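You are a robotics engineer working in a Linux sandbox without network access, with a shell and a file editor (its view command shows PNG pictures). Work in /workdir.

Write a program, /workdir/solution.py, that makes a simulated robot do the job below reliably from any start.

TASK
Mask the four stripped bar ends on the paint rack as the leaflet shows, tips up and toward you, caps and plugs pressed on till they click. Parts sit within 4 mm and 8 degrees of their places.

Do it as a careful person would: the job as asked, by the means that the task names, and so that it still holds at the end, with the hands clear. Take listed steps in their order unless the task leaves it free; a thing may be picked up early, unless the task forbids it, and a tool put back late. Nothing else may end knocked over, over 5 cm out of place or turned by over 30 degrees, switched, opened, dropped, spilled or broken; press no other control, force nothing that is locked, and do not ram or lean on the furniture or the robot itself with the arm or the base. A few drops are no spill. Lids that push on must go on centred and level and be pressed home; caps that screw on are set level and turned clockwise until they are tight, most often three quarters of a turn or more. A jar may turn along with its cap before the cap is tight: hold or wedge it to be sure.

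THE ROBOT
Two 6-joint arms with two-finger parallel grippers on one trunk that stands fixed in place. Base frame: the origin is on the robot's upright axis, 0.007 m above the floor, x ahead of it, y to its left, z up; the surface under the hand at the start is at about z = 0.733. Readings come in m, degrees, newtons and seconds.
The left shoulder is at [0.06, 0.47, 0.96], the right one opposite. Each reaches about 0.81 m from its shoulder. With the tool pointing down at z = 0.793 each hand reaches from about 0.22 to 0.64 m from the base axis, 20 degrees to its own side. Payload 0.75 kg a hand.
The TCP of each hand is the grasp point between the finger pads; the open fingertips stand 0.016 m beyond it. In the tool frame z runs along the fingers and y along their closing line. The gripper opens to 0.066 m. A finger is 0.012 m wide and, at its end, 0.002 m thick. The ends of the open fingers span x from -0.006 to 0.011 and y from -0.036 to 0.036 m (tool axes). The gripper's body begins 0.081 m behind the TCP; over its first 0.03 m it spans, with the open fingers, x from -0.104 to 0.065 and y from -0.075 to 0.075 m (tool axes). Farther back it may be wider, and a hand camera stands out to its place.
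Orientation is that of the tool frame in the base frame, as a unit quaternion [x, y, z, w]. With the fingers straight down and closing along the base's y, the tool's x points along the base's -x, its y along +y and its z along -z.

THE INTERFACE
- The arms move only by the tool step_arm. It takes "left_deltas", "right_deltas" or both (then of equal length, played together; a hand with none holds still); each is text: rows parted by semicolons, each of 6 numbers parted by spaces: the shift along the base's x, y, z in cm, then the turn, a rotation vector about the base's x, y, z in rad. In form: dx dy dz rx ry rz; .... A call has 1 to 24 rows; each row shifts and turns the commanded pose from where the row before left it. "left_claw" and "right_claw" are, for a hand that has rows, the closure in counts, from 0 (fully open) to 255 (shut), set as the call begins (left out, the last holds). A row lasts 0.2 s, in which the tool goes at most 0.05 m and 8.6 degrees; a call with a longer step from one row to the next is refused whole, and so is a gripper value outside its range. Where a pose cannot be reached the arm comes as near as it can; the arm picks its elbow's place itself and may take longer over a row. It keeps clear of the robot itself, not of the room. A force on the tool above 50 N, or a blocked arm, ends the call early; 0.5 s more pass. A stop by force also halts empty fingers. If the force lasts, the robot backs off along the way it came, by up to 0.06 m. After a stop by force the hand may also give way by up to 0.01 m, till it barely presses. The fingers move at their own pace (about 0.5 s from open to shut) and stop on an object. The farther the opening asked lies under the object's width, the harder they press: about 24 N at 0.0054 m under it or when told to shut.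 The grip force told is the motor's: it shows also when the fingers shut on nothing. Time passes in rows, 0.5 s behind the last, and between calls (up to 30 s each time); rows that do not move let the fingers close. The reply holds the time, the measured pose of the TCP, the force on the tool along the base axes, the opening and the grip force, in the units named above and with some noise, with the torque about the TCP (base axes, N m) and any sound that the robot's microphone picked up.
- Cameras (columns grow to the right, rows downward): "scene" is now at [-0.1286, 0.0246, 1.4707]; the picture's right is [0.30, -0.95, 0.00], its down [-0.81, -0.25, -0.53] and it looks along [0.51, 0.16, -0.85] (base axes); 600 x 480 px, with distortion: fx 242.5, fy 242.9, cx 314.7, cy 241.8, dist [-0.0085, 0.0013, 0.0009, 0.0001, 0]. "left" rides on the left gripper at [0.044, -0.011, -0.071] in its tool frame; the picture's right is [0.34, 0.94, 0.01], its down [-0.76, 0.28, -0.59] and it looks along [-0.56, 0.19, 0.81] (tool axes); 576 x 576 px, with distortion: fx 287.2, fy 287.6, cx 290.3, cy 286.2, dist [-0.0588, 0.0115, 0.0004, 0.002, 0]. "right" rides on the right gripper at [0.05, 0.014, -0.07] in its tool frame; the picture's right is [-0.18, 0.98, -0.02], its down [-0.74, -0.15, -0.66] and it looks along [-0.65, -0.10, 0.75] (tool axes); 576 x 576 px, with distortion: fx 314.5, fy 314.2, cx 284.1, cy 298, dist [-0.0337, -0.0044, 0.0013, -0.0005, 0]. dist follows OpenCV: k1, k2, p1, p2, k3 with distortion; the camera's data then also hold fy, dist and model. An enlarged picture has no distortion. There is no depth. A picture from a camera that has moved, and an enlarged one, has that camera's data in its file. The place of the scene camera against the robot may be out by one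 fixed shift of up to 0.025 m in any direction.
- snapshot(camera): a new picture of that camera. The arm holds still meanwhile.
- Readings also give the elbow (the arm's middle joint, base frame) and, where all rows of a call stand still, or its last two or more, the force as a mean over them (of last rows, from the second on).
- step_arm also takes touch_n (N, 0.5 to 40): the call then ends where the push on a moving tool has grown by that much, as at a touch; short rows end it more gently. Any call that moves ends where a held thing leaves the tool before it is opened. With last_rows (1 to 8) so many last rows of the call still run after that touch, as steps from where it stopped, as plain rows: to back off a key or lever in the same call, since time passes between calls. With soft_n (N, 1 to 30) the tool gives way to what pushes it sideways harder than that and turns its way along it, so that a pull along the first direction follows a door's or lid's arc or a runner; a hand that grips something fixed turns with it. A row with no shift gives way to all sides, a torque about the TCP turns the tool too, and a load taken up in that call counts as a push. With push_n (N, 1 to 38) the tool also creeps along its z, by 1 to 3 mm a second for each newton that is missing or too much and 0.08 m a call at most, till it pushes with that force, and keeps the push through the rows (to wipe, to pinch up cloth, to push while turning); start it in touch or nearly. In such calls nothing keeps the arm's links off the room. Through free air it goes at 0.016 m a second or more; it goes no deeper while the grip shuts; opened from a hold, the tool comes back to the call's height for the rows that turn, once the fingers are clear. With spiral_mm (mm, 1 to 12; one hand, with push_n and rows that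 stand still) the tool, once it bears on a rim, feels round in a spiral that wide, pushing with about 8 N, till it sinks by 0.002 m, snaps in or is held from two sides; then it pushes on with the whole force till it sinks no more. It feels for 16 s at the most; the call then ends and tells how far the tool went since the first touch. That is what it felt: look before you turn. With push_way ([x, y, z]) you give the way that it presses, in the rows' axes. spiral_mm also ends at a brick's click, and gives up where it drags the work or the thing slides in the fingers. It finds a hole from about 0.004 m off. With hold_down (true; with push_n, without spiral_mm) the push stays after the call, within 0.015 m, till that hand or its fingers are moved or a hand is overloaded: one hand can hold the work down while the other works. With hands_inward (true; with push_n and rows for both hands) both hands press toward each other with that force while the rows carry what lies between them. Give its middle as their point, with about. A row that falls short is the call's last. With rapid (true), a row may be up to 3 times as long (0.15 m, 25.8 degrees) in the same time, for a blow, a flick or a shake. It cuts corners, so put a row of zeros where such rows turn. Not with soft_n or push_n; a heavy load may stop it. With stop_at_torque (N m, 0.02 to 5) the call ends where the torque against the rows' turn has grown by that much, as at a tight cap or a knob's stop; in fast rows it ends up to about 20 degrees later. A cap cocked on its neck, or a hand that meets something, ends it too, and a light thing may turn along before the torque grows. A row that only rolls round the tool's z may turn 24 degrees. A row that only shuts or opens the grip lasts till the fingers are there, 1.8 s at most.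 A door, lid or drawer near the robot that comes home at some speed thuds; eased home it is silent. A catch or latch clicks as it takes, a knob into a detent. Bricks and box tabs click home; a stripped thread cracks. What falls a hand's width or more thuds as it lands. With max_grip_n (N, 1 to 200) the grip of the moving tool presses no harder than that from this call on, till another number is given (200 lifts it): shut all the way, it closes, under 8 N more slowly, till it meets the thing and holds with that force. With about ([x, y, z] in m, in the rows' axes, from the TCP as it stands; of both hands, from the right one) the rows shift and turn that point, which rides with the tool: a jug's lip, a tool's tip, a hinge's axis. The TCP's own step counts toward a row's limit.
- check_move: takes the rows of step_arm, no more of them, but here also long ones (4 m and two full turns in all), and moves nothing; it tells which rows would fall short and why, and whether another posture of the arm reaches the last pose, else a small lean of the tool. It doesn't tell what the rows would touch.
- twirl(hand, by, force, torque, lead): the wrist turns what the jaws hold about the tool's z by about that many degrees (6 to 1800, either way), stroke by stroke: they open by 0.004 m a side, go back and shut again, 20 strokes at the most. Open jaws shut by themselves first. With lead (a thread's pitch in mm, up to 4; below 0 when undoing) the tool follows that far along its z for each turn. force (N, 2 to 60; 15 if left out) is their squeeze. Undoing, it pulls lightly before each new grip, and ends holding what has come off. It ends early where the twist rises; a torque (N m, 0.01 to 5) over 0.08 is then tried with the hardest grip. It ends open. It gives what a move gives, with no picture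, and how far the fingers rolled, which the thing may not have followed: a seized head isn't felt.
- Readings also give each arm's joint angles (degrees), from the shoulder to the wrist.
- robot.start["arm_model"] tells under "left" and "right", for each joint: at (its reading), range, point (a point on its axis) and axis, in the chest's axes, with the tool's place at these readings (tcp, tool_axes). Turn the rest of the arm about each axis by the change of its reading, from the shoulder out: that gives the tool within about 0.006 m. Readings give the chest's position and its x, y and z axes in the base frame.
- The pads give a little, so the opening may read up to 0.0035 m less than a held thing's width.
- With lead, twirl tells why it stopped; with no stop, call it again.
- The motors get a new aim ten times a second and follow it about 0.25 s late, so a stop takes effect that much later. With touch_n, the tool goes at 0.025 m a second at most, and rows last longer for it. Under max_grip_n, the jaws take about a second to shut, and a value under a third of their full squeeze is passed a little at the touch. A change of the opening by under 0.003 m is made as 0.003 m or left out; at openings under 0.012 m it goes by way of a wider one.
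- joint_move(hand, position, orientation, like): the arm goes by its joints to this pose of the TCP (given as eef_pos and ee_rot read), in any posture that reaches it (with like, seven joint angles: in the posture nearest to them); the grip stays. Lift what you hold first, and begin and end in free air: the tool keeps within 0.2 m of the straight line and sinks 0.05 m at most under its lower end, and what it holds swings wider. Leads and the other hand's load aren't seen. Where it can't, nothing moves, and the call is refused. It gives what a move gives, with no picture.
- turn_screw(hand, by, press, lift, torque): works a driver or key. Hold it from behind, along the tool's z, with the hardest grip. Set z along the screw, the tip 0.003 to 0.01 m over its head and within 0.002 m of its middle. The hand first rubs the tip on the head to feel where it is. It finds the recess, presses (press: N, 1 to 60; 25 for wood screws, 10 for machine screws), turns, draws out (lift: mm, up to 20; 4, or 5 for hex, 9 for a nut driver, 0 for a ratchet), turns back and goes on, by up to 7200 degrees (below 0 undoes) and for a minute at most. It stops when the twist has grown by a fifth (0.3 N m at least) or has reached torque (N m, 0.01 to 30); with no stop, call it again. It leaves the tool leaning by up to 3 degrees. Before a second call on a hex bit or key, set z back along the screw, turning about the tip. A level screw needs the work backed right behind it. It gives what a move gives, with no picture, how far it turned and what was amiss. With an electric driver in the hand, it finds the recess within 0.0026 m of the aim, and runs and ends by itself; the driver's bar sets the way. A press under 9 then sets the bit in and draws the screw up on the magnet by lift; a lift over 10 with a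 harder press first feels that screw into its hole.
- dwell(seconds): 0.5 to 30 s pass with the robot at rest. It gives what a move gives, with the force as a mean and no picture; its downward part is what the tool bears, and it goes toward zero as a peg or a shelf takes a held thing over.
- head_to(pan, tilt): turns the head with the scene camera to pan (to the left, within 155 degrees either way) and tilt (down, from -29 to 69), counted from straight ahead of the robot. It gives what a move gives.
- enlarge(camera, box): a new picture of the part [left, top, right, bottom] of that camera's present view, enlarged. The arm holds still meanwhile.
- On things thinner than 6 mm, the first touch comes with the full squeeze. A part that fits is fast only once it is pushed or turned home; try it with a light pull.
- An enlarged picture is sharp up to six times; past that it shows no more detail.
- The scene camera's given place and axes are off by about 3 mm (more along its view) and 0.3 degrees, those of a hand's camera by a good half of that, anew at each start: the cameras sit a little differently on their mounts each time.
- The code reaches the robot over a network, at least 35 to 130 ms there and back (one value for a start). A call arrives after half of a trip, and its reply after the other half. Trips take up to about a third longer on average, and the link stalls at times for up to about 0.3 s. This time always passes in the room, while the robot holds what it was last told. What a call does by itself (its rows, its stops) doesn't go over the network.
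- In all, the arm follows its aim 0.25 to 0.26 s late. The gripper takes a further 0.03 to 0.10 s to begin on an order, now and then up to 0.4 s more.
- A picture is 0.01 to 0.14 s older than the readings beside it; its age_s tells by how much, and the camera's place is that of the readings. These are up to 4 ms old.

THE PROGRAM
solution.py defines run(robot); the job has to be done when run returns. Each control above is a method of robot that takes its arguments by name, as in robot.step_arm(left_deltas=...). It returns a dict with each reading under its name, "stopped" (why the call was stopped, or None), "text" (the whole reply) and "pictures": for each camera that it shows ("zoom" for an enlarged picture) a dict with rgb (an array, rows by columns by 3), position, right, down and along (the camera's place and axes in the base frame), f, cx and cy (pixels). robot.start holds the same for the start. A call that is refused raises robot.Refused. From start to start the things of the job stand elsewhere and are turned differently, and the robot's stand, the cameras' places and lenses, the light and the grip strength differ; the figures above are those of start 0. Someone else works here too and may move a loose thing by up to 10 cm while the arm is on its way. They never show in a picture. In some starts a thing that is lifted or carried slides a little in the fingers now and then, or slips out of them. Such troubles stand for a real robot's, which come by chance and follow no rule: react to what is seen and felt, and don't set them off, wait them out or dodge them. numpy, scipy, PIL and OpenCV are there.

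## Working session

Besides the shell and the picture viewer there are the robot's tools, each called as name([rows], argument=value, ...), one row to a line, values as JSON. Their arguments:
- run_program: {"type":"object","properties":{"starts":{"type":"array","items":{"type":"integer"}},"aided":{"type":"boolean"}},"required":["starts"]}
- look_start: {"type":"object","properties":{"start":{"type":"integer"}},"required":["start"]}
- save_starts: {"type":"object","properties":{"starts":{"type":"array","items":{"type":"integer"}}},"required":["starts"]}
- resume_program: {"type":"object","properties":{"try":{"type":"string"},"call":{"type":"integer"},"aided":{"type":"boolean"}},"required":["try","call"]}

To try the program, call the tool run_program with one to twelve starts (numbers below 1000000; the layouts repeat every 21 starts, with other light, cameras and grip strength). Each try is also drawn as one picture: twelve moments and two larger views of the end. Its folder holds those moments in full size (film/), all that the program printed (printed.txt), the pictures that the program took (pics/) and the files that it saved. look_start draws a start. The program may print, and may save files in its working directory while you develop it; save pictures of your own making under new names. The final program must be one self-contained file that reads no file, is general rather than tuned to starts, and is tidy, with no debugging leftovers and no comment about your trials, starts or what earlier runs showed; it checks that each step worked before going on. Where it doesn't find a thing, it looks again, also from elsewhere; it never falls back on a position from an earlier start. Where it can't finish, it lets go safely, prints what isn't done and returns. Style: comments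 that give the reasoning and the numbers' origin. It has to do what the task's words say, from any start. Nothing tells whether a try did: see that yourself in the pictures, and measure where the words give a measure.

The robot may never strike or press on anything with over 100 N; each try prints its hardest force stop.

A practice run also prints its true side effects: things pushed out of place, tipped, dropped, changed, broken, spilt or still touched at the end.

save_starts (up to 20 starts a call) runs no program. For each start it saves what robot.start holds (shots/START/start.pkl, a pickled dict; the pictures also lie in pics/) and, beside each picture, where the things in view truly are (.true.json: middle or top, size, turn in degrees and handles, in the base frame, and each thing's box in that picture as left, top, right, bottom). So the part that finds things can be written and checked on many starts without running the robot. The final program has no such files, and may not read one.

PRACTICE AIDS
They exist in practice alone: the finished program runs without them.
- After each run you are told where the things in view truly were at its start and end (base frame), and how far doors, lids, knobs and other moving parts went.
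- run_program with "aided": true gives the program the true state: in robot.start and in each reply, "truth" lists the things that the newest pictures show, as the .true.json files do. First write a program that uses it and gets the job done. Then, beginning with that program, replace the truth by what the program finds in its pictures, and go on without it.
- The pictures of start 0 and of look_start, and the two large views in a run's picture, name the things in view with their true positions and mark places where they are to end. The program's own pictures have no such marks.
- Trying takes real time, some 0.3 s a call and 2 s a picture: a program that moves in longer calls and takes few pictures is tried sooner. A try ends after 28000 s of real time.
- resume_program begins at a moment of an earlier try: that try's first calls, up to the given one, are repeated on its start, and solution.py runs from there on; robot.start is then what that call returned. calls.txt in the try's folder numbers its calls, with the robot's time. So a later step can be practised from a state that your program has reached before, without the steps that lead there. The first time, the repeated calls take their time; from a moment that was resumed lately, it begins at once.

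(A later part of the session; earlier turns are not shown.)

```bash
cd /workdir && cat src/e_world.py
```

```text
# ---------------------------------------------------------------- what is known

class Thing:
    def __init__(self, kind, slot):
        self.kind, self.shape, self.slot = kind, SHAPES[kind], slot
        self.turn = np.eye(3)  # the orientation that its slot's small turn is counted from
        self.hand = None       # the side that holds it; its slot is then in that tool's frame
        self.seat = None       # the number of the pin that it is mounted over
        self.home = False      # seen to be all the way on
        self.known = False
        self.last_place = np.zeros(2)  # where it was when it went missing


class World:
    """One Kalman filter over the arms' and cameras' errors and the poses of all things.

    The true tool lies degrees away from its reading, but nearly all of that is a fixed offset of
    each joint, which pictures of known things reveal. The rest, the "wobble", is remembered only
    as long as the hand stays near the same place.
    """
    OFFSETS = {"left": slice(0, 6), "right": slice(6, 12)}
    WOBBLE = {"left": slice(12, 18), "right": slice(18, 24)}
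    MOUNT = {"left": slice(24, 30), "right": slice(30, 36), "scene": slice(36, 42)}
    TABLE, SCALE = 42, 43
    WOBBLE_SPREAD = spread(.5, .12)

    def __init__(self, start):
        kinds = ["rack", "holder"] + 4 * list(ORDER)
        self.things = [Thing(kind, slice(44 + 6 * i, 50 + 6 * i)) for i, kind in enumerate(kinds)]
        self.rack, self.holder = self.things[:2]
        self.joints, self.opening, self.squeeze, self.last_look = {}, {}, {}, {}
        self.at_pin, self.snaps, self.pops = None, Counter(), Counter()  # sounds, by the pin being worked at
        self.read(start)
        self.mounts = {side: inverse(arm_pose(side, self.joints[side])[0]) @ told_pose(start["pictures"][side])
                       for side in SIDES}  # each hand camera's pose in its tool's frame, as told
        self.x = np.zeros(44 + 6 * len(kinds))
        self.x[[self.TABLE, self.SCALE]] = .74, 1.01
        self.P = np.zeros((len(self.x),) * 2)
        # The spreads are a little wider than the errors that the robot's description names.
        for side in SIDES:
            self.loosen(self.OFFSETS[side], np.diag(np.array([.8, .5, .5, 2.5, 1.5, 2]) * DEG) ** 2)
            self.loosen(self.WOBBLE[side], self.WOBBLE_SPREAD)
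            self.loosen(self.MOUNT[side], spread(1.6, .2))
        self.loosen(self.MOUNT["scene"], spread(14, 1.2))
        self.P[self.TABLE, self.TABLE], self.P[self.SCALE, self.SCALE] = .012 ** 2, .06 ** 2

    @property
    def table(self):
        return self.x[self.TABLE]

    @property
    def scale(self):
        return self.x[self.SCALE]

    def known(self, kind=None):
        return [thing for thing in self.things if thing.known and kind in (None, thing.kind)]

    def missing(self, kind):
        return [thing for thing in self.things if thing.kind == kind and not thing.known]

    def lose(self, thing):
        thing.known, thing.last_place = False, self.pose(thing)[:2, 3]

    def held(self, side):
        return next((thing for thing in self.known() if thing.hand == side), None)

    def read(self, reply):
        for side in SIDES:
            self.joints[side] = read_joints(reply, side)
            self.opening[side], self.squeeze[side] = reply[side + "_grip_width"], reply[side + "_gripper_force"]
        self.hear(reply)

    def hear(self, reply):
        """A cap or plug snaps as it takes, and pops if it comes loose again."""
        heard = str(reply.get("heard"))
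        self.snaps[self.at_pin] += heard.count("snap") + heard.count("click")
        self.pops[self.at_pin] += heard.count("pop")

    def clicks_owed(self, number):
        """How many of the cap and plug over this pin are not known to be fast."""
        return sum(bool(self.mounted(kind, number)) for kind in CLICKING) - self.snaps[number] + self.pops[number]

    def loosen(self, slot, covariance):
        self.P[slot, slot] += covariance

    # Each of the next four returns a pose and its twist per entry of the state.

    def tool(self, side):
        T, per_joint = arm_pose(side, self.joints[side] + self.x[self.OFFSETS[side]])
        J = np.zeros((6, len(self.x)))
        J[:, self.OFFSETS[side]], J[:, self.WOBBLE[side]] = per_joint, np.eye(6)
        return nudged(T, self.x[self.WOBBLE[side]]), J

    def _carried(self, side, local, slot):
        tool, J = self.tool(side) if side else (np.eye(4), np.zeros((6, len(self.x))))
        T = tool @ nudged(local, self.x[slot])
        J = lever(T[:3, 3] - tool[:3, 3]) @ J
        J[:, slot] = both(tool)
        return T, J

    def camera(self, picture):
        name = picture.camera
        if name == "scene":
            return self._carried(None, picture.told, self.MOUNT[name])
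        return self._carried(name, self.mounts[name], self.MOUNT[name])

    def locate(self, thing):
        return self._carried(thing.hand, frame(R=thing.turn), thing.slot)

    def pose(self, thing):
        return self.locate(thing)[0]

    def skin(self, shape, pose):
        return apply(pose, shape.skin * self.scale)

    def _relative(self, viewer, thing):
        (A, JA), (B, JB) = viewer, self.locate(thing)
        return inverse(A) @ B, both(A.T) @ (JB - lever(B[:3, 3] - A[:3, 3]) @ JA)

    def expected(self, picture, thing):
        """The thing's pose as the picture should show it, and its twist per entry of the state."""
        T, J = self._relative(self.camera(picture), thing)
        T[:3, 3] /= self.scale
        J[:3, self.SCALE] -= T[:3, 3]
        J[:3] /= self.scale
        return T, J

    def to_picture(self, picture, pose):
        T = inverse(self.camera(picture)[0]) @ pose
        return frame(T[:3, 3] / self.scale, T[:3, :3])

    def from_picture(self, picture, pose):
        return self.camera(picture)[0] @ frame(pose[:3, 3] * self.scale, pose[:3, :3])

    def mounted(self, kind, number):
        return next((thing for thing in self.known(kind) if thing.seat == number), None)

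    def is_covered(self, thing):
        """Whether another part is mounted on top of this one."""
        return (thing.seat is not None and thing.kind not in CLICKING
                and any(self.mounted(kind, thing.seat) for kind in ORDER[ORDER.index(thing.kind) + 1:]))

    def loose(self, kind):
        return [thing for thing in self.known(kind) if thing.seat is None]

    def open_seats(self, kind):
        return [number for number in range(4) if not self.mounted(kind, number)]

    def seat_on(self, kind, number):
        """What a part is mounted on, and its pose in that thing's frame (unscaled)."""
        if kind == "spindle":
            return self.rack, frame((pin_foot(number) + (PIN_HEIGHT - TRAVEL[kind]) * EZ) * MM)
        if kind == "plug":
            home = on_bend(BEND) + (TIP_LENGTH - STEM) * TIP_AXIS
            return self.mounted("bar", number), frame(home * MM, rot(EY * (np.pi / 2 - BEND)))
        return self.mounted("spindle", number), frame(EZ * (SPINDLE_HEIGHT - TRAVEL[kind]) * MM, rot(EZ * np.pi))

    def seat(self, kind, number):
        """A part's pose when it is home. What isn't mounted yet is taken to be in its place."""
        base, local = self.seat_on(kind, number)
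        under = self.pose(base) if base else self.seat("bar" if kind == "plug" else "spindle", number)
        pose = under @ frame(local[:3, 3] * self.scale, local[:3, :3])
        # A bar end is square to the rack, whichever way its spindle is turned.
        return spun(pose, self.pose(self.rack) @ local) if kind == "bar" else pose

    def proud(self, thing):
        """How far a mounted part is short of home."""
        return (inverse(self.seat(thing.kind, thing.seat)) @ self.pose(thing))[2, 3]

    def is_cocked(self, thing, degrees):
        return angle_between(self.pose(thing)[:3, 2], self.seat(thing.kind, thing.seat)[:3, 2]) > degrees * DEG

    def skew(self, bar):
        """The angle by which a mounted bar end is off square."""
        return heading((inverse(self.seat("bar", bar.seat)) @ self.pose(bar))[:3, 0])

    def _put(self, thing, pose, J, noise, hand=None):
        """Forget where the thing was. J tells what its new pose depends on."""
        linked = J @ self.P
        self.P[thing.slot], self.P[:, thing.slot] = linked, linked.T
        self.P[thing.slot, thing.slot] = linked @ J.T + noise
        self.x[thing.slot] = np.r_[pose[:3, 3], 0, 0, 0]
        thing.turn, thing.hand, thing.seat, thing.home, thing.known = pose[:3, :3].copy(), hand, None, False, True

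    def put_on_table(self, thing, pose, doubt=30.0, lies_flat=True):
        J = np.zeros((6, len(self.x)))
        J[2, self.TABLE] = 1
        lift, tilt = (.2, .3) if lies_flat else (3, 6)
        self._put(thing, pose, J, spread([doubt, doubt, lift], [tilt, tilt, 3]))

    def put_on(self, thing, base, local, noise):
        """The thing sits on another, at `local` (unscaled) in that one's frame."""
        T, J = self.locate(base)
        arm = T[:3, :3] @ local[:3, 3]
        J = lever(arm * self.scale) @ J
        J[:3, self.SCALE] += arm
        self._put(thing, frame(T[:3, 3] + arm * self.scale, (T @ local)[:3, :3]), J, noise)

    def put_in_hand(self, thing, side, held, noise):
        """The pads centre and square the thing; along them it stays where it was seen."""
        J = self._relative(self.tool(side), thing)[1]
        self._put(thing, held, J * np.array([1, 0, 1, 0, 1, 0])[:, None], noise, side)

    def put_on_seat(self, thing, number, pose):
        """The part is on its seat, at about this pose. All these fits have some play."""
        base = self.seat_on(thing.kind, number)[0]
        local = inverse(self.pose(base)) @ pose
        cocked = angle_between(pose[:3, 2], self.seat(thing.kind, number)[:3, 2]) > 5 * DEG
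        noise = spread(2, 5) if cocked else spread([.4, .4, 2], [1.5, 1.5, 3])
        self.put_on(thing, base, frame(local[:3, 3] / self.scale, local[:3, :3]), both(pose) @ noise @ both(pose).T)
        thing.seat = number

    def swing(self, number, angle):
        """What is mounted over a pin was turned about it."""
        pivot = self.seat("bar", number)
        for thing in self.known():
            if thing.seat == number:
                pose = pivot @ frame(R=rot(EZ * angle)) @ inverse(pivot) @ self.pose(thing)
                self.x[thing.slot], thing.turn = np.r_[pose[:3, 3], 0, 0, 0], pose[:3, :3]

    def jostle(self, number):
        """What is mounted over a pin was touched: it may have rocked in its play and swung round."""
        pivot = self.seat("bar", number)[:3, 3]
        J = np.zeros((len(self.x), 6))
        for thing in self.known():
            if thing.seat == number:
                J[thing.slot] = lever(self.pose(thing)[:3, 3] - pivot)
                self.loosen(thing.slot, spread(.3, .7))
        self.P += J @ spread(.3, [.8, .8, 3]) @ J.T

    def prepare(self, picture):
        """Let the wobble fade by the way gone since the last picture, and note what hides what."""
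        side, picture.covers = picture.camera, []
        if side != "scene":
            way = twist_between(self.last_look.get(side, np.eye(4)), picture.told)
            keep = np.exp(-np.linalg.norm(way / np.repeat([.15, 30 * DEG], 3)) - .02)
            self.last_look[side], slot = picture.told, self.WOBBLE[side]
            self.x[slot] *= keep
            self.P[slot] *= keep
            self.P[:, slot] *= keep
            self.loosen(slot, (1 - keep ** 2) * self.WOBBLE_SPREAD)
            mount, opening = nudged(self.mounts[side], self.x[self.MOUNT[side]]), self.opening[side]
            picture.covers.append((side, 0, picture.size,
                                   lambda points: behind_fingers(opening, mount[:3, 3], apply(mount, points))))
        for thing in self.known():
            self.add_cover(picture, thing)

    def add_cover(self, picture, thing):
        pose = self.expected(picture, thing)[0]
        pixels, back = picture.project(apply(pose, thing.shape.skin[::5])), inverse(pose)
        if picture.inside(pixels).any():
            picture.covers.append((thing, pixels.min(0) - 8, pixels.max(0) + 8,
                                   lambda points: thing.shape.hides(back[:3, 3], apply(back, points))))

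    def absorb(self, picture, sightings):
        """Update the state from {thing: sighting}; returns those that agree with all the rest."""
        if not sightings:
            return {}
        before = self.x.copy()
        weights = np.ones(len(sightings))
        for _ in range(4):
            rows = [(sighting, *self.expected(picture, thing)) for thing, sighting in sightings.items()]
            H = np.vstack([sighting.root @ J for sighting, _, J in rows])
            misfit = np.concatenate([sighting.misfit(T) for sighting, T, _ in rows]) + H @ (self.x - before)
            HP = H @ self.P
            gain = np.linalg.solve(HP @ H.T + np.diag(np.repeat(1 / weights, 6)), HP).T
            self.x = before + gain @ misfit
            squares = ((misfit - H @ (self.x - before)).reshape(-1, 6) ** 2).sum(1)
            weights = 1 / (1 + (squares / 25) ** 2)
        self.P -= gain @ HP
        self.P = (self.P + self.P.T) / 2
        return {thing: sighting for (thing, sighting), square in zip(sightings.items(), squares) if square < 80}

    def preview(self, side, q):
        """How the bearings of the things that a hand would see from these joint angles depend on the state."""
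        now, self.joints[side] = self.joints[side], q
        camera, mount = self._carried(side, self.mounts[side], self.MOUNT[side]), self.mounts[side]
        self.joints[side] = now
        things = self.known()
        places = apply(inverse(camera[0]), np.array([self.x[thing.slot][:3] for thing in things]))
        shown = ((places[:, 2] < .38) & (abs(places[:, :2]).max(1) < .75 * places[:, 2])
                 & ~behind_fingers(self.opening[side], mount[:3, 3], apply(mount, places)))
        return np.vstack([np.zeros((0, len(self.x)))] + [
            np.c_[np.eye(2), -places[i, :2] / places[i, 2]] @ self._relative(camera, things[i])[1][:3] / places[i, 2]
            for i in np.flatnonzero(shown)])

    def observe(self, picture, things, at_least=1):
        """Look for things where they are expected and learn from them; returns {thing: sighting}.

        While the camera's pose is vague only the small, round things match, and it takes several
        to be sure of them. They settle it, and a second round gets the long ones.
        """
        matched = self.match(picture, things)
        seen = self.absorb(picture, matched if len(matched) >= at_least else {})
        if seen:
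            seen.update(self.absorb(picture, self.match(picture, [t for t in things if t not in seen])))
        return seen

    def sight(self, picture, thing, poses, reach, freedom=spread(2, 3), floor=.45):
        """The best fit to a thing that is near one of these poses, if its quality is over the floor."""
        poses = [self.to_picture(picture, pose) for pose in poses]
        sighting = picture.best_fit(thing.shape, poses, reach, freedom, thing, tries=4 + len(poses) // 50)
        if (sighting and sighting.quality > floor and shows_colour(picture, thing, sighting.pose)
                and (thing.known or not is_double(picture, thing.kind, sighting.pose))):
            return sighting
        return None

    def in_view(self, picture, thing):
        """The thing's expected outline, if enough of it shows to know it by."""
        pose = self.expected(picture, thing)[0]
        if any(cover[0] is thing for cover in picture.covers) and picture.f * MM > .65 * pose[2, 3]:
            outline = picture.outline(thing.shape, pose, thing)
            if len(outline[0]) >= max(22, .1 * len(thing.shape.edges)):
                return outline
        return None

    def match(self, picture, things):
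        entries, options, rows, noise = [], [], [], []
        for thing in things:
            outline = self.in_view(picture, thing)
            if outline is None:
                continue
            (points, pixels, normals), (pose, J) = outline, self.expected(picture, thing)
            middle = apply(pose, points).mean(0)
            per_m = picture.f / middle[2]
            row = per_m * np.c_[np.eye(2), -middle[:2] / middle[2]] @ (lever(middle - pose[:3, 3]) @ J)[:3]
            reach = 3.5 * np.sqrt(np.diag(row @ self.P @ row.T).max()) + 2 * MM * per_m
            scores, step = picture.shift_scores(pixels, normals, min(reach, 90), MM * per_m)
            found = np.array(peaks(scores, .2, 2)[:6])
            if len(found):
                # A true outline scores 0.4 to 0.9 and clutter up to about 0.25.
                worth = 30 * (found[:, 0] - .15) * min(1, len(points) / 70) ** .5
                options.append(np.c_[worth, (found[:, 1:] - len(scores) // 2) * step])
                noise.append(np.linalg.inv(normals.T @ normals / len(normals) + .01 * np.eye(2)) * step ** 2)
                entries.append((thing, pose, J, per_m))
                rows.append(row)
        if not entries:
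            return {}
        H = np.vstack(rows)
        S = H @ self.P @ H.T + block_diag(*noise)
        shifts = consistent_shifts(options, S, noise)
        if not shifts:
            return {}
        used = np.ravel([(2 * i, 2 * i + 1) for i in shifts])
        gain = np.linalg.solve(S[np.ix_(used, used)], H[used] @ self.P).T
        change, P = gain @ np.concatenate(list(shifts.values())), self.P - gain @ H[used] @ self.P
        sightings = {}
        for i, shift in shifts.items():
            thing, pose, J, per_m = entries[i]
            start = shifted(nudged(pose, J @ change), np.r_[shift - rows[i] @ change, 0] / per_m)
            sighting = picture.fit(thing.shape, start, 2 * J @ P @ J.T + spread(.5, .7), thing)
            if sighting and sighting.quality > .33:
                sightings[thing] = sighting
        return sightings


def consistent_shifts(options, S, noise):
    """Choose at most one shift per thing, so that together they are likeliest.

    options holds rows (worth, du, dv) for each thing, S the joint covariance of all shifts.
    Each of the best rows is tried as a seed and then grown by whatever fits it best.
    """
    def grow(seed):
        mean, cov, chosen, total, offers = np.zeros(len(S)), S, {}, 0.0, seed
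        while offers:
            gains = []
            for i, rows in offers.items():
                pair = slice(2 * i, 2 * i + 2)
                off, own = rows[:, 1:] - mean[pair], cov[pair, pair]
                gain = rows[:, 0] - (np.sum(off @ np.linalg.inv(own) * off, 1)
                                     + np.log(np.linalg.det(own) / np.linalg.det(noise[i]))) / 2
                gains.append((gain.max(), i, gain.argmax()))
            gain, i, row = max(gains)
            if gain < 0:
                break
            pair, total, chosen[i] = slice(2 * i, 2 * i + 2), total + gain, offers[i][row, 1:]
            share = cov[:, pair] @ np.linalg.inv(cov[pair, pair])
            mean, cov = mean + share @ (chosen[i] - mean[pair]), cov - share @ cov[pair]
            offers = {j: rows for j, rows in enumerate(options) if j not in chosen}
        return total, chosen

    seeds = sorted(((row[0], i, j) for i, rows in enumerate(options) for j, row in enumerate(rows)), reverse=True)
    return max((grow({i: options[i][j:j + 1]}) for _, i, j in seeds[:8]), key=lambda result: result[0])[1]
```

```bash
cd /workdir && sed -n 274,322p src/i_job.py; cat tools/stock.py; cat dev/faults.py; cat tools/build.py
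```

```text
    def set_down(self, arm, thing, carry):
        world, kind = self.world, thing.kind
        self.bring(arm, thing, carry, EZ * 20 * MM)
        with suppress(Mishap):  # even a part that doesn't show is safest on the table
            self.look_at_held(arm, thing)
        tool, point = self.aim(arm, thing, carry.end)
        arm.line(shifted(tool, EZ * 3 * MM), 8 * MM)
        arm.settle(shifted(tool, EZ * 3 * MM), point, across=3 * MM, along=2 * MM)
        arm.line(tool, strain=STILL)
        pose = world.pose(thing)
        if pose[2, 2] > .9:
            pose = standing(kind, np.r_[pose[:2, 3], world.table], heading(pose[:3, 0]))
        world.put_on_table(thing, pose, 3, lies_flat=pose[2, 2] > .9)
        self.let_go(arm, way_up(tool))

    def sweep(self, arm, thing, carry):
        tool, way = self.approach(arm, thing, carry)
        self.descend(arm, tool, way)
        self.world.lose(thing)
        stroke = (carry.end - carry.start)[:3, 3]
        arm.line(shifted(tool, stroke), 4 * MM, strain=STILL)
        arm.back_off(shifted(tool, way + .6 * stroke))
        self.take_stock()

    def line_up(self, arm, thing, number):
        """Hold a part 2 mm before its seat, by pictures that show both.

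        Returns whether it got there, the tool's pose with the part home, the part's origin in the
        tool, and the seat's axis.
        """
        world, kind = self.world, thing.kind
        travel = TRAVEL[kind] * world.scale * MM
        for gap, across in ((8 * MM, 2 * MM), (2 * MM, .9 * MM)):
            seat = self.look_at_seat(arm, thing, number)
            axis, (home, point) = seat[:3, 2], self.aim(arm, thing, seat)
            goal = shifted(home, axis * (travel + gap))
            if not np.isfinite(posture_cost(arm.joints_for(home, arm.q[3]), spare=0)):
                raise Mishap("the %s has turned too far in the fingers" % kind)
            if gap > 5 * MM:
                arm.line(goal, 6 * MM)
            there = arm.settle(goal, point, axis, across, gap / 4 + 1.3 * MM)
        return there, home, point, axis

    def slide(self, arm, home, point, axis, travel, end, patience):
        """Edge a part along its seat till it is `end` short of home; returns whether it has entered.

        Steps are short till it is past the chamfers. Each time it stalls it is wiggled, under 1.5 N more.
        """
# stock.py run:NNNN ... : redo take_stock's first picture with the current code; tell what is adopted; crops -> tmp/v.png
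import sys,time;sys.path.insert(0,'/workdir/tools')
from rep import *
ov=G['_overlay'];quiet();ad=G['adopt'];crops=[];got=[]
def adopt(W,p,t,s,*a,**k):
    ad(W,p,t,s,*a,**k);T=W.pose(t);print('   %s q %.2f m %.2f known %d'%(nm(t),s.quality,s.merit,t.known),T[:3,3].round(3),'x',T[:3,0].round(2),'z',T[:3,2].round(2));got.append((p,t))
G['adopt']=adopt;Job.search_by_hand=lambda *a:None
for a in sys.argv[1:]:
    run,n=a.split(':');run=run if '_' in run else '027_start'+run;J,args=at(run,'take_stock%04d'%int(n));W=J.world;print(a);t0=time.time();got.clear();p=J.take_stock();print('   missing',[nm(t) for t in W.things if not t.known],'%.1fs'%(time.time()-t0))
    W.prepare(p);ov(W,p,{t:1 for _,t in got},'x');im=cv2.imread('o%04dx.jpg'%G['_D'].n);im=np.pad(im,((200,200),(200,200),(0,0)))
    for t in dict.fromkeys(t for _,t in got):
        u,v=p.project(apply(W.expected(p,t)[0],t.shape.skin).mean(0)).astype(int)+200;c=im[v-110:v+110,u-110:u+110].copy();cv2.putText(c,a[-8:],(2,12),0,.4,(0,255,255));crops.append(c)
while len(crops)%6 and len(crops)>6: crops.append(crops[0]*0)
if crops: cv2.imwrite('/workdir/tmp/v.png',np.vstack([np.hstack(crops[i:i+6]) for i in range(0,len(crops),6)]))

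# ---- practice only: my own program drops one part of each kind, to exercise the recovery
class _Fault: plan=None; count=Counter()
_bring=Job.bring
def _faulty_bring(J,arm,thing,carry,way):
    if _Fault.plan is None:
        rng=_Fault.rng=np.random.default_rng(int(J.world.table*1e7))
        _Fault.plan={k:(int(rng.integers(4)),float(rng.choice([0,0,rng.uniform(.15,.6),rng.uniform(.6,.9),1]))) for k in ORDER};say('!! FAULTS',_Fault.plan)
    n=_Fault.count[thing.kind];_Fault.count[thing.kind]+=1;when,part=_Fault.plan[thing.kind]
    if n!=when: return _bring(J,arm,thing,carry,way)
    follow=arm.follow
    arm.follow=lambda path,**k:follow(path[:max(1,round(part*len(path)))],**k)
    try:
        if part: _bring(J,arm,thing,carry,way+(np.r_[_Fault.rng.normal(0,.003,2),0] if part==1 else 0))
    finally: del arm.follow
    asked=arm.asked;say('!! DROP',_nm(thing),part,J.world.pose(thing)[:3,3].round(3))
    arm.grip(arm.opening+7*MM);arm.grip(asked)
    raise Mishap('injected drop')
Job.bring=_faulty_bring
import sys,glob
# build.py final | dev [snapshot.pkl|-] [experiment.py]
s=''.join(open(f).read() for f in sorted(glob.glob('/workdir/src/*.py')));a=sys.argv[1:]+['-','-']
if a[0]!='final':
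    s+=open('/workdir/dev/trace.py').read()+'RESUME=%r\n'%(None if a[1]=='-' else '/workdir/'+a[1])
    if a[2:] and a[2]!='-': s+=open(a[2]).read()
compile(s,'s','exec');open('/workdir/solution.py','w').write(s);print(s.count('\n'),'lines')
```

```bash
cd /workdir && head -c 29000 src/g_plan.py
```

```text
# ---------------------------------------------------------------- planning

class Clutter:
    """All that is on the table besides the job's things, as an upper bound on its height."""
    CELL = 4  # mm

    def __init__(self, world, picture):
        view = TopView(world, picture)
        size = (view.SIZE[1] // self.CELL, view.SIZE[0] // self.CELL)
        light = np.log(cv2.resize(view.rgb, size, interpolation=cv2.INTER_AREA) + 8.0)
        covered = cv2.erode(cv2.resize(view.covered, size), np.ones((3, 3))) > 0
        # Most of the middle is bare table. Shadows dim it, but hardly change its tint.
        light -= np.median(light[35:110, 60:-60].reshape(-1, 3), 0)
        brightness = light.mean(2)
        bare = (np.linalg.norm(light - brightness[..., None], axis=2) < .1) & (brightness > -.8) & (brightness < .5)
        ours = np.zeros(bare.shape, np.uint8)
        for thing in world.known():
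            pixels = view.pixels(world.skin(thing.shape, world.pose(thing))) / self.CELL
            ours[tuple(np.clip(pixels, 0, np.subtract(size, 1)).astype(int).T[::-1])] = 1
        bare = np.uint8(bare & covered) | cv2.dilate(ours, np.ones((7, 7)))
        self.bare = cv2.morphologyEx(cv2.morphologyEx(bare, cv2.MORPH_CLOSE, np.ones((3, 3))),
                                     cv2.MORPH_OPEN, np.ones((3, 3)))
        # Nothing stands before the table's near edge. Elsewhere a thing can be only as tall
        # as the column over its place shows no bare table behind it.
        taken = np.uint8((self.bare == 0) & (np.maximum.accumulate(self.bare, 0) > 0) & covered)
        nadir = (view.eye[:2] - view.CORNER)[::-1] / MM / self.CELL
        column, self.height = taken.copy(), np.zeros(bare.shape, np.float32)
        for height in np.arange(.01, .3, .01):
            self.height[column > 0] = height
            zoom = view.magnification(height)
            column &= cv2.warpAffine(taken, np.c_[np.eye(2) * zoom, nadir * (1 - zoom)], size,
                                     flags=cv2.INTER_NEAREST | cv2.WARP_INVERSE_MAP, borderValue=1)
        self.height = cv2.dilate(self.height, np.ones((5, 5)))

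    def cells(self, points):
        cells = (points[:, :2] - TopView.CORNER) / MM / self.CELL
        return tuple(np.clip(cells, 0, np.subtract(self.bare.shape, 1)).astype(int).T)


def hull_points(corners, spacing):
    """Points about that far apart all over the convex hull of the corners."""
    points = []
    for a, b, c in corners[ConvexHull(corners).simplices]:
        u, v = np.meshgrid(*(steps(0, 1, spacing / 2 / np.linalg.norm(edge)) for edge in (b - a, c - a)))
        inside = u + v <= 1
        points.append(a + np.outer(u[inside], b - a) + np.outer(v[inside], c - a))
    points = np.vstack([corners] + points)
    return points[np.unique(np.round(points / spacing), axis=0, return_index=True)[1]]


def box_points(box, spacing):
    return hull_points(np.array([(x, y, z) for x in box[0] for y in box[1] for z in box[2]]), spacing)


FINGER_POINTS = hull_points(FINGER_CORNERS, 7 * MM)
BODY_POINTS = np.vstack([box_points(box, 14 * MM) for box in HAND_BOXES])
CAMERA_POINTS = box_points(MM * np.array([(-16, 15), (-11, 11), (-24, 4)]), 8 * MM)  # round its lens


def body_points(world, side):
    return np.vstack([BODY_POINTS, CAMERA_POINTS + world.mounts[side][:3, 3]])


def finger_points(opening):
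    finger = FINGER_POINTS + EY * opening / 2
    return np.vstack([finger, finger * [1, -1, 1]])


# For each kind, in mm: the width where it is gripped, and the heights between which the fingertips stay.
WIDTH = {"spindle": 21.1, "collar": 6.0, "bar": 21.6, "cap": 32.1, "plug": 21.7}
GRIP_BAND = {"spindle": (38, 62), "collar": (3.3, 5.3), "cap": (4, 12), "plug": (STEM + 3, 23)}
PAD = np.array([3.5, 0, 10]) * MM  # the middle of the pads' ends in the tool frame
TIP_CORNERS = np.array([[-2.5, 0, 15.7], [10, 0, 15.7]]) * MM
PLAY = 5 * MM                      # each open finger's distance from the part
HOVER = 45 * MM                    # the fingers are clear of any part this far back from its grip

# Ways to have the fingers at a part: its poses in the tool frame (n x 4 x 4), their costs and openings.
Ways = namedtuple("Ways", "held costs openings")


def tool_turn(pitch, spin=0, roll=0):
    return rot(EX * roll * DEG) @ rot(EZ * spin * DEG) @ rot(EY * (180 - pitch) * DEG)


def round_grasps(kind, scale):
    """The pads close across the body, and the tool leans by a pitch about their line.

    The rack lies beyond the reach of an upright tool, so parts are taken at the lean they go on
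    with. The steep pitches are for parts that lie on their side or their top.
    """
    low, high = np.array(GRIP_BAND[kind]) * scale * MM
    # A shallow grip helps where room is short. The shallowest reaches over the rack to what is right behind it.
    for pitch, shallow in [*product(range(-56, 57, 8), (0, 1)), *product(range(28, 57, 4), (1.6,))]:
        R = tool_turn(pitch)
        height = low + shallow * .45 * (high - low) - ((TIP_CORNERS - PAD) @ R[2]).min()
        grip, cost = np.array([shallow * pitch / 24 * MM, 0, height]), .6 * (pitch / 45) ** 2 + shallow ** 2
        # At a pitch of -24 the camera looks along the part, which then hides its seat and shows no tilt.
        cost += {"spindle": 0, "collar": 1.5, "cap": 4, "plug": 10.5}[kind] * max(1 - abs(pitch + 24) / 26, 0) ** 2
        if kind == "collar":
            # The rubber ring is taken by its wall, to stay round. Only a fingertip's lower corner reaches it.
            back = (R @ [6 * MM * np.clip(pitch / 45, -1, 1), 0, 5.7 * MM])[0]
            yield from ((grip + (-back, wall * scale * MM, 0), R, cost) for wall in (-13, 13))
        else:
            yield grip, R, cost
    for pitch, sign in product((72, 90, 108, 124, 132), () if kind == "collar" else (1, -1)):
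        R = tool_turn(pitch * sign)
        yield EZ * (high - ((TIP_CORNERS - PAD) @ R[2]).max() if pitch > 120 else (low + high) / 2), R, 1


def bar_grasps(scale):
    """The pads close across the level tube, best at the centre of gravity, 50 mm from the ring's axis.

    The rolls past 45 degrees are for a bar end that lies on its side or its back.
    """
    upright = product((36, 50, 62), (0, 180), range(-32, 33, 8), range(-48, 49, 8))
    fallen = product((50,), (0, 180), (-150, -120, -90, -75, -64, -57, 57, 64, 75, 90, 120, 150), range(-40, 41, 20))
    for x, spin, roll, pitch in [*upright, *fallen]:
        R, up = tool_turn(pitch, spin, roll), rot(EX * roll * DEG)[:, 2]
        sky = rot(EX * round(roll / 90) * 90 * DEG)[:, 2]
        # The lower fingertip has to clear the table, and both have to reach past the tube's middle.
        height, play = (TUBE_HEIGHT, PLAY) if sky[2] > .5 else (13.3, PLAY / 2)
        lowest = (height * scale * MM + ((TIP_CORNERS - PAD) @ R.T @ sky).min()
                  - abs(R[:, 1] @ sky) * (TUBE_RADIUS * scale * MM + play + 2 * MM))
        rise = max(0, 3 * MM - lowest) / (up @ sky)
        past = -((TIP_CORNERS - PAD) @ R.T @ up).min() - rise
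        if past > 2 * MM:
            # Leaning over the bar's tip, the camera looks into its mouth and misses the ring and the spindle.
            blind = (max(pitch - 16, 0) / 9) ** 2 if spin else 0
            cost = (.4 * (np.arccos(min(up @ sky, 1)) / (20 * DEG)) ** 2 + .5 * (pitch / 45) ** 2 + blind
                    + .6 * (x != 50) + max(0, 2 - past / (2.5 * MM)))
            yield np.array([x, 0, TUBE_HEIGHT]) * scale * MM + up * rise, R, cost


def grasps(kind, scale):
    grips, turns, costs = zip(*(bar_grasps(scale) if kind == "bar" else round_grasps(kind, scale)))
    held = [inverse(frame(grip - R @ PAD, R)) for grip, R in zip(grips, turns)]
    # Each grasp comes twice: where room is short the fingers open just over half as far.
    openings = WIDTH[kind] * scale * MM + 2 * PLAY * np.repeat([1, .55], len(held))
    return Ways(np.array(held + held), np.r_[costs, np.add(costs, 2.5)], openings)


# For pressing, in mm: the height of the top, and the radius at which the fingertips bear on it.
PRESSED_TOP = {"cap": (CAP_HEIGHT, 0), "collar": (COLLAR_HEIGHT, 14.2)}


def presses(kind, scale):
    """The fingertips' outer corners bear on the middle of a cap, or on two points of a collar's rim."""
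    height, radius = np.array(PRESSED_TOP[kind]) * scale * MM
    pitches, angles = np.array(list(product(range(16, 57, 8), np.arange(15, 166, 15) * DEG if radius else [0]))).T
    held = [inverse(frame([radius * np.cos(angle), 0, height] - R @ TIP_CORNERS[1], R))
            for R, angle in zip(map(tool_turn, pitches), angles)]
    return Ways(np.array(held), (pitches / 35) ** 2, np.maximum(2 * radius * np.sin(angles) - 2 * MM, 6 * MM))


def press_stroke(world, thing):
    """The level poses that stand for a mounted cap or collar at the start and end of a press, and its top's slope.

    The first has its rim at the high side's place. The last is centred, and lower than the part's middle.
    """
    height, radius = np.array(PRESSED_TOP[thing.kind]) * world.scale * MM
    seat = world.seat(thing.kind, thing.seat)
    local = inverse(seat) @ world.pose(thing)
    top, uphill = apply(local, EZ * height), -local[:3, 2] * [1, 1, 0]
    first = top + radius * (unit(EZ - local[:3, 2] * local[2, 2]) - unit(uphill)) - EZ * height
    last = EZ * (top[2] - height - 3 * MM) if radius else np.r_[first[:2], min(first[2] - MM, 0)]
    return seat @ frame(first), seat @ frame(last), seat[:3, :3] @ uphill


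def posture_cost(q, spare=1):
    """Keeps away from a stretched elbow and a straight wrist, where small moves go badly."""
    elbow, wrist = q[..., 2] / DEG, abs(q[..., 4]) / DEG
    cost = ((np.maximum(60 - elbow, 0) / 18) ** 2 + (np.maximum(elbow - 140, 0) / 15) ** 2
            + (np.maximum(30 - wrist, 0) / 15) ** 2 + .1 * q[..., 3] ** 2 + .05 * q[..., 5] ** 2)
    margin = spare * np.array([8, 1, 8, 8, 8, 8]) * DEG
    fine = ((q > JOINT_LOW + margin) & (q < JOINT_HIGH - margin)).all(-1) & (elbow > 22 + 6 * spare) & (wrist > 5 + 5 * spare)
    return np.where(fine, cost, np.inf)


class Room:
    """What the hand has to keep clear of: the table, the clutter, the things and the parts planned as (kind, seat)."""

    def __init__(self, world, clutter, without=(), planned=()):
        self.world, self.clutter = world, clutter
        bodies = [(thing.shape, world.pose(thing)) for thing in world.known() if thing not in without and not thing.hand]
        bodies += [(SHAPES[kind], world.seat(kind, number)) for kind, number in planned]
        self.points = np.vstack([world.skin(shape, pose) for shape, pose in bodies])
        self.tree = cKDTree(self.points, balanced_tree=False, compact_nodes=True)
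        self.top = self.points[:, 2].max()

    def gaps(self, points):
        """Each point's distance from the table and the things, up to 25 mm."""
        gaps = np.minimum(points[:, 2] - self.world.table, .025)
        low = points[:, 2] < self.top + .025
        gaps[low] = np.minimum(gaps[low], self.tree.query(points[low], distance_upper_bound=.025)[0])
        return gaps

    def in_clutter(self, points):
        """How deep the points reach under the clutter's greatest possible height."""
        height = self.clutter.height[self.clutter.cells(points)]
        return (height - (points[:, 2] - self.world.table))[height > 0].max(initial=0)

    def hand_cost(self, side, tool, opening, way_out):
        """What it costs to have the open hand there and along its way out."""
        hand = np.vstack([finger_points(opening), body_points(self.world, side)])
        tips = np.tile(hand[:, 2] > -25 * MM, 3)
        points = np.vstack([apply(tool, hand) + way_out * part for part in (0, .35, 1)])
        gaps = self.gaps(points)
        # The fingertips are placed to about 1 mm; the rest is known and modelled less well.
        tip_gap, other_gap, depth = gaps[tips].min() - 1.2 * MM, gaps[~tips].min() - 4 * MM, self.in_clutter(points)
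        if min(tip_gap, other_gap) < 0:
            return np.inf
        return np.exp(-tip_gap / (1.5 * MM)) + 3 * np.exp(-other_gap / (4 * MM)) + (depth > 0) * (3 + depth / .01)


def way_up(tools):
    """From a grip to where the hand hovers: as straight up as it can while the part is between the pads."""
    closing = tools[..., :3, 1]
    return unit(EZ - closing * closing[..., 2:]) * HOVER


def way_off(world, kind, seat):
    """From a seat back to where the part hangs 18 mm clear of it."""
    return seat[:3, 2] * (TRAVEL[kind] * world.scale + 18) * MM


def let_go_at(world, kind):
    """How far short of home a part is let go. A collar has a finger in it, and slides down by itself."""
    return (TRAVEL[kind] * world.scale - 2.6) * MM if kind == "collar" else 0


class Station:
    """All the ways in which one arm could be at a part in one pose: costs per way and spin.

    The clearance of a way is worked out only when it looks the best one.
    """
    GUESS = .5  # what the clearance costs where there is fair room

    def __init__(self, room, side, planner, pose, way_out):
        self.room, self.side, self.openings = room, side, planner.ways.openings
        self.poses = pose @ planner.spins
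        self.tools = self.poses @ np.linalg.inv(planner.ways.held)[:, None]
        self.ways_out = way_up(self.tools) if way_out is None else way_out + np.zeros(self.tools.shape[:2] + (3,))
        back = self.tools.copy()
        back[..., :3, 3] += self.ways_out
        q = arm_joints(side, self.tools)
        q_back = arm_joints(side, back, q[..., 3])
        self.cost = (posture_cost(q) + posture_cost(q_back)) / 2 + self.GUESS
        # The wrist must not swing through its straight position on the way, nor the tool point upward.
        self.cost[(abs(q - q_back).max(-1) > 50 * DEG) | (q[..., 4] * q_back[..., 4] < 0) | (back[..., 2, 2] > 0)] = np.inf
        if planner.kind == "plug" and way_out is not None:
            # Only with level fingers does the camera see a tube's mouth past the neighbouring tubes.
            self.cost += (self.tools[..., 2, 1] / .2) ** 4
        self.checked = ~np.isfinite(self.cost)

    def check(self, way):
        """Work out the clearance of this way's best spin; False if that was done before."""
        entry = way, self.cost[way].argmin()
        if self.checked[entry]:
            return False
        cost = self.room.hand_cost(self.side, self.tools[entry], self.openings[way], self.ways_out[entry])
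        self.cost[entry] += max(cost - self.GUESS, 0)
        self.checked[entry] = True
        return True

    def favour(self, middle, uphill):
        """Make the ways cheaper the higher they have a fingertip on a sloping top: by 3 for each mm."""
        along = (self.tools[..., :3, :3] @ TIP_CORNERS[1] + self.tools[..., :3, 3] - middle) @ uphill
        self.cost -= (along + abs(self.tools[..., :3, 1] @ uphill) * self.openings[:, None] / 2) * 3 / MM

    def pose(self, way):
        return self.poses[self.cost[way].argmin()]


# One carry: the part's pose in the tool, and its poses (with the spin that suits the arm) at both ends.
Carry = namedtuple("Carry", "cost side held opening start end", defaults=5 * [None])
NO_CARRY = Carry(np.inf)


class Planner:
    """Finds carries for the parts of one kind."""

    def __init__(self, world, kind, ways, sides=SIDES):
        self.kind, self.ways, self.sides = kind, ways, sides
        self.spins = np.array([frame(R=rot(EZ * spin * DEG)) for spin in ([0] if kind == "bar" else range(0, 360, 6))])
        own, self.costs = cKDTree(SHAPES[kind].skin * world.scale), []
        for side in sides:  # the gripper's body and camera have to stay 6 mm from the part itself
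            gaps = [own.query(apply(inverse(held), body_points(world, side)), distance_upper_bound=6 * MM)[0].min()
                    for held in ways.held]
            self.costs.append(np.where(np.isfinite(gaps), np.inf, ways.costs))

    def shun(self, carry):
        """A carry has failed, so the ways within 10 degrees of its own become dearer."""
        like = np.sum(self.ways.held[:, :3, :3] * carry.held[:3, :3], (1, 2)) > 1 + 2 * np.cos(10 * DEG)
        self.costs[self.sides.index(carry.side)] += like

    def stations(self, room, pose, way_out=None):
        return [Station(room, side, self, pose, way_out) for side in self.sides]

    def seat_stations(self, room, number):
        world = room.world
        seat = world.seat(self.kind, number)
        # The last 2 mm of a collar's way are left out, as its inner finger comes close over the spindle.
        early = seat[:3, 2] * (let_go_at(world, self.kind) + 2.1 * MM * (self.kind == "collar"))
        return self.stations(room, shifted(seat, early), way_off(world, self.kind, seat) - early)

    def totals(self, *stops):
        return np.array([costs + sum(station.cost.min(1) for station in stations)
                         for costs, *stations in zip(self.costs, *stops)])

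    def carry(self, *stops):
        """The cheapest arm and way that serve one or two stops, each given by its stations."""
        while True:
            totals = self.totals(*stops)
            arm, way = np.unravel_index(totals.argmin(), totals.shape)
            if not np.isfinite(totals[arm, way]):
                return NO_CARRY
            if not any(stop[arm].check(way) for stop in stops):
                return Carry(totals[arm, way], self.sides[arm], self.ways.held[way], self.ways.openings[way],
                             stops[0][arm].pose(way), stops[-1][arm].pose(way))

    def spots(self, room, poses):
        """Free places on the table for these resting poses, as (cost of the crowding, stations)."""
        world, clutter = room.world, room.clutter
        free = clutter.bare.copy()
        free[clutter.cells(room.points)] = 0
        space = cv2.distanceTransform(free, cv2.DIST_L2, 5) * clutter.CELL * MM
        places = np.array(list(product(np.arange(.25, .56, .01), np.arange(-.42, .43, .01), [world.table])))
        for pose in poses:
            footprint = world.skin(SHAPES[self.kind], pose)[::25]
            gaps = space[clutter.cells((places[:, None] + footprint).reshape(-1, 3))].reshape(len(places), -1).min(1)
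            while gaps.max() > .012:  # the roomiest place, then the roomiest that is well away from it
                place = places[gaps.argmax()]
                yield 3 * np.exp(-gaps.max() / .025), self.stations(room, shifted(pose, place))
                gaps[np.linalg.norm(places - place, axis=1) < .025 * len(poses) ** .5] = 0

    def to_table(self, room, poses, starts=None, ends=None):
        """The best carry from `starts` to a free spot. Its cost includes that of going on to `ends`."""
        starts, ends = ([stations] if stations else [] for stations in (starts, ends))
        hopes = [(crowding + self.totals(*starts, spot).min() + self.totals(spot, *ends).min(), crowding, spot)
                 for crowding, spot in self.spots(room, poses)]
        best = NO_CARRY
        for tried, (hope, crowding, spot) in enumerate(sorted(hopes, key=lambda entry: entry[0])):
            if hope >= best.cost or tried >= (15 if best.side else 60):
                break
            first = self.carry(*starts, spot)
            cost = first.cost + crowding + (self.carry(spot, *ends).cost if first.side else 0)
            if cost < best.cost:
                best = first._replace(cost=cost)
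        return best


def upright_poses(kind):
    return [standing(kind, np.zeros(3), yaw * DEG) for yaw in (range(90, 271, 30) if kind == "bar" else [0])]


def halfway_poses(world, part):
    """How a part can be left if the hand can't turn it upright at once.

    A round one is laid on its side. A bar end, let go a little tilted and raised, rocks onto its ring.
    """
    kind, side = part.kind, np.sign(world.pose(part)[2, 1])
    poses = [pose for down in ON_SIDE[kind] if down[1] * side <= 0 for pose in lying(world, kind, np.zeros(3), down, 45)]
    tilted = [shifted(pose, EZ * 9 * MM) @ frame(R=rot(EX * 16 * side * DEG)) for pose in upright_poses(kind)]
    return [tilted, poses] if kind == "bar" else [poses]


class Schedule:
    """Decides which part goes where next."""
    DETOUR = 2.0  # what setting a part down and taking it anew costs beyond the two carries

    def __init__(self, world, clutter):
        self.world, self.clutter = world, clutter
        self.planners = {kind: Planner(world, kind, grasps(kind, world.scale)) for kind in ORDER}

    def room(self, without=(), done=()):
        """The room without some things, and with all seats of some kinds filled."""
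        return Room(self.world, self.clutter, without, [(kind, n) for kind in done for n in self.world.open_seats(kind)])

    def relay(self, part, starts, ends):
        """The best carry to a free spot from which the part can go on, or else be turned further."""
        world, planner, room = self.world, self.planners[part.kind], self.room([part], ORDER)
        up, upright = world.pose(part)[2, 2], upright_poses(part.kind)

        def choices():
            yield upright, ends
            halfway = [poses for poses in halfway_poses(world, part) if poses and up < .9]
            yield from ((poses, onward) for poses in halfway for onward in (ends, None)
                        if onward or poses[0][2, 2] > up + .3)
            spot = planner.to_table(room, [upright, *halfway][-2]) if halfway else NO_CARRY
            if spot.side:  # it stays on its side, but comes to lie better for the next turn
                yield halfway[-1], planner.stations(room, spot.end)

        carries = (planner.to_table(room, poses, starts, onward) for poses, onward in choices())
        return next((carry for carry in carries if carry.side), NO_CARRY)

    def sweep(self, part):
        """The "carry" by which shut fingertips push a part that no grasp reaches about 3 cm into the open."""
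        world, planner, pose = self.world, self.planners[part.kind], self.world.pose(part)
        room, around, skin = self.room(), self.room([part]), world.skin(part.shape, pose)[::3]
        pusher, middle, ways = Planner(world, "cap", presses("cap", world.scale)), skin.mean(0), []
        for way in (rot(EZ * angle * DEG)[:, 0] for angle in range(0, 360, 20)):
            gaps = [around.tree.query(skin + way * length)[0].min() for length in steps(0, .03, .005)]
            if min(gaps) > min(gaps[0], 5 * MM) - MM:
                cost = planner.carry(planner.stations(around, shifted(pose, way * .03))).cost
                ways.append((min(cost, 12) - min(gaps[-1], .025) / .005 + way[0], way))
        for (_, way), depth, spare in product(sorted(ways, key=lambda entry: entry[0]), (.6, .35, .18), (.009, .02)):
            # The fingertips start behind the part, as if they were on top of a cap there.
            path = skin[abs((skin - middle) @ np.cross(EZ, way)) < 7 * MM]
            back = ((path - middle) @ way).min()
            heights = path[(path - middle) @ way < back + .012, 2]
            start = np.r_[(middle + way * (back - spare))[:2], heights.max() - depth * np.ptp(heights)]
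            push = pusher.carry(pusher.stations(room, frame(start - EZ * CAP_HEIGHT * world.scale * MM)))
            if push.side:
                tool, stroke = push.start @ inverse(push.held), way * (spare + .025)
                if around.hand_cost(push.side, shifted(tool, stroke), push.opening, EZ * HOVER) < 3:
                    return push._replace(held=inverse(tool) @ pose, start=pose, end=shifted(pose, stroke))
        raise Mishap("no hand can get at a %s" % part.kind)

    def rescue(self, kind):
        """A part that those of this kind will shut in once they are mounted, and its carry to a free spot."""
        world, stage = self.world, ORDER.index(kind)
        coming = self.room(world.known(), [kind])
        for later, planner in list(self.planners.items())[stage:]:
            gone = [thing for other in ORDER[:ORDER.index(later) + 1] for thing in world.loose(other)]
            then = self.room(gone, [kind])
            parts = sorted(world.loose(later), key=lambda part: world.pose(part)[1, 3])
            for part, number in zip(parts, world.open_seats(later)):
                cost = planner.carry(planner.stations(then, world.pose(part))).cost
                if kind == "bar" != later:  # the bar ends will overhang the table
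                    column = world.skin(part.shape, world.pose(part))[::9, None] + np.outer(steps(.02, .1, .01), EZ)
                    cost += 5 * (coming.gaps(column.reshape(-1, 3)).min() < 12 * MM)
                if cost > 3.5 and (later != kind or len(parts) > 1):
                    starts = planner.stations(self.room([part]), world.pose(part))
                    if planner.carry(starts).cost < cost - 1.5:
                        yield part, starts, number

    def next_carry(self, kind):
        """The part to move next, its carry (if there is one), and the seat that it goes to (None: to the table)."""
        world, planner, hurry = self.world, self.planners[kind], {}
        for part, starts, number in self.rescue(kind):
            hurry[part] = 10
            if part.kind != kind:
                room = self.room([part], ORDER[:ORDER.index(part.kind)])
                carry = self.relay(part, starts, self.planners[part.kind].seat_stations(room, number))
                if carry.side:
                    return part, carry, None
        parts, numbers = world.loose(kind), world.open_seats(kind)
        room = self.room()
        starts = {part: planner.stations(self.room([part]), world.pose(part)) for part in parts}
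        ends = {number: planner.seat_stations(room, number) for number in numbers}
        for number in numbers:  # a seat that its neighbours will crowd comes first
            last = Room(world, self.clutter, parts, [(kind, other) for other in numbers if other != number])
            hurry[number] = (min(planner.carry(planner.seat_stations(last, number)).cost, 20)
                             - min(planner.carry(ends[number]).cost, 20))
        direct = {(part, number): planner.carry(starts[part], ends[number]) for part in parts for number in numbers}
        pairs = min((list(zip(parts, order)) for order in permutations(numbers)),
                    key=lambda pairs: sum(min(direct[pair].cost, 9) for pair in pairs))
        pairs.sort(key=lambda pair: .1 * min(direct[pair].cost, 9) - hurry.get(pair[0], 0) - hurry[pair[1]])
        for part, number in dict.fromkeys(pairs + list(direct)):
            carry = direct[part, number]
            if carry.cost > 6:
                relay = self.relay(part, starts[part], ends[number])
                if relay.cost + self.DETOUR < carry.cost:
                    return part, relay, None
            if carry.side:
                return part, carry, number
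        return parts[0], NO_CARRY, None


def raised(side, q, lift):
    """The joints that put the tool this much higher, drawn in where the arm would get too straight."""
    tool = shifted(arm_pose(side, q)[0], EZ * lift)
    wrist = tool[:3, 3] - HAND * tool[:3, 2] - SHOULDERS[side]
    reach = max(.58, np.linalg.norm(wrist - EZ * lift))
    beyond = max(0, np.hypot(*wrist[:2]) - np.sqrt(reach ** 2 - wrist[2] ** 2))
    return arm_joints(side, shifted(tool, -beyond * unit(wrist * [1, 1, 0])), q[3])


def joint_line(a, b):
    """Rows from a to b (without a), each at most about 4 cm at the tool and 7 degrees in a joint."""
    n = int(max(abs(b - a)[:3].max() * .6 / .04, abs(b - a).max() / (7 * DEG))) + 1
    return list(np.linspace(a, b, n + 1)[1:])


def route(room, side, start, goal, hand):
    """Joint rows from start to goal that arch over all in the way; hand holds its points and its load's."""
    def rows_through(corners):
        return np.array(corners[:1] + [q for a, b in zip(corners, corners[1:]) for q in joint_line(a, b)])

    def gap_at(rows):
        points = np.vstack([apply(arm_pose(side, q)[0], hand) for q in rows])
        return room.gaps(points).min() - room.in_clutter(points)

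    def roomiest(choices, wanted):
        """The first of these lists of corners whose path keeps the wanted gap, or else the one that comes nearest."""
        best = -np.inf, choices[0]
        for corners in choices:
            if best[0] < wanted and ((corners > JOINT_LOW) & (corners < JOINT_HIGH)).all():
                rows = rows_through(corners)
                gap = gap_at(np.vstack(np.linspace(rows[:-1], rows[1:], 4)[1:]))
                best = max(best, (gap, corners), key=lambda entry: entry[0])
        return best[1]

    def way_out(q):
        """Where something hangs over the hand, it first backs out along the tool, or level, or toward the robot."""
        tool = arm_pose(side, q)[0]
        backs = [arm_joints(side, shifted(tool, -length * unit(way)), q[3])
                 for length in (.03, .06) for way in (tool[:3, 2], tool[:3, 2] * [1, 1, 0], EX)]
        choices = [[q]] + [[q, back] for back in backs if np.isf
```

```bash
cd /workdir && tail -c +29001 src/g_plan.py
```

```text
inite(back).all()]
        return roomiest([corners + [raised(side, corners[-1], .06)] for corners in choices],
                        min(.012, gap_at([q]) - 2 * MM))[:-1]

    first, last = way_out(start), way_out(goal)[::-1]
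    heights = [arm_pose(side, q)[0][2, 3] for q in (first[-1], last[0])]
    arches = [[raised(side, q, level - height) for q, height in zip((first[-1], last[0]), heights) if level > height + .005]
              for level in [min(heights), *(max(heights) + np.arange(0, .16, .03))]]
    corners = roomiest([first + arch + last for arch in arches], min(.02, gap_at([start, goal]) - 2 * MM))
    return eased(rows_through(corners))[1:]
```

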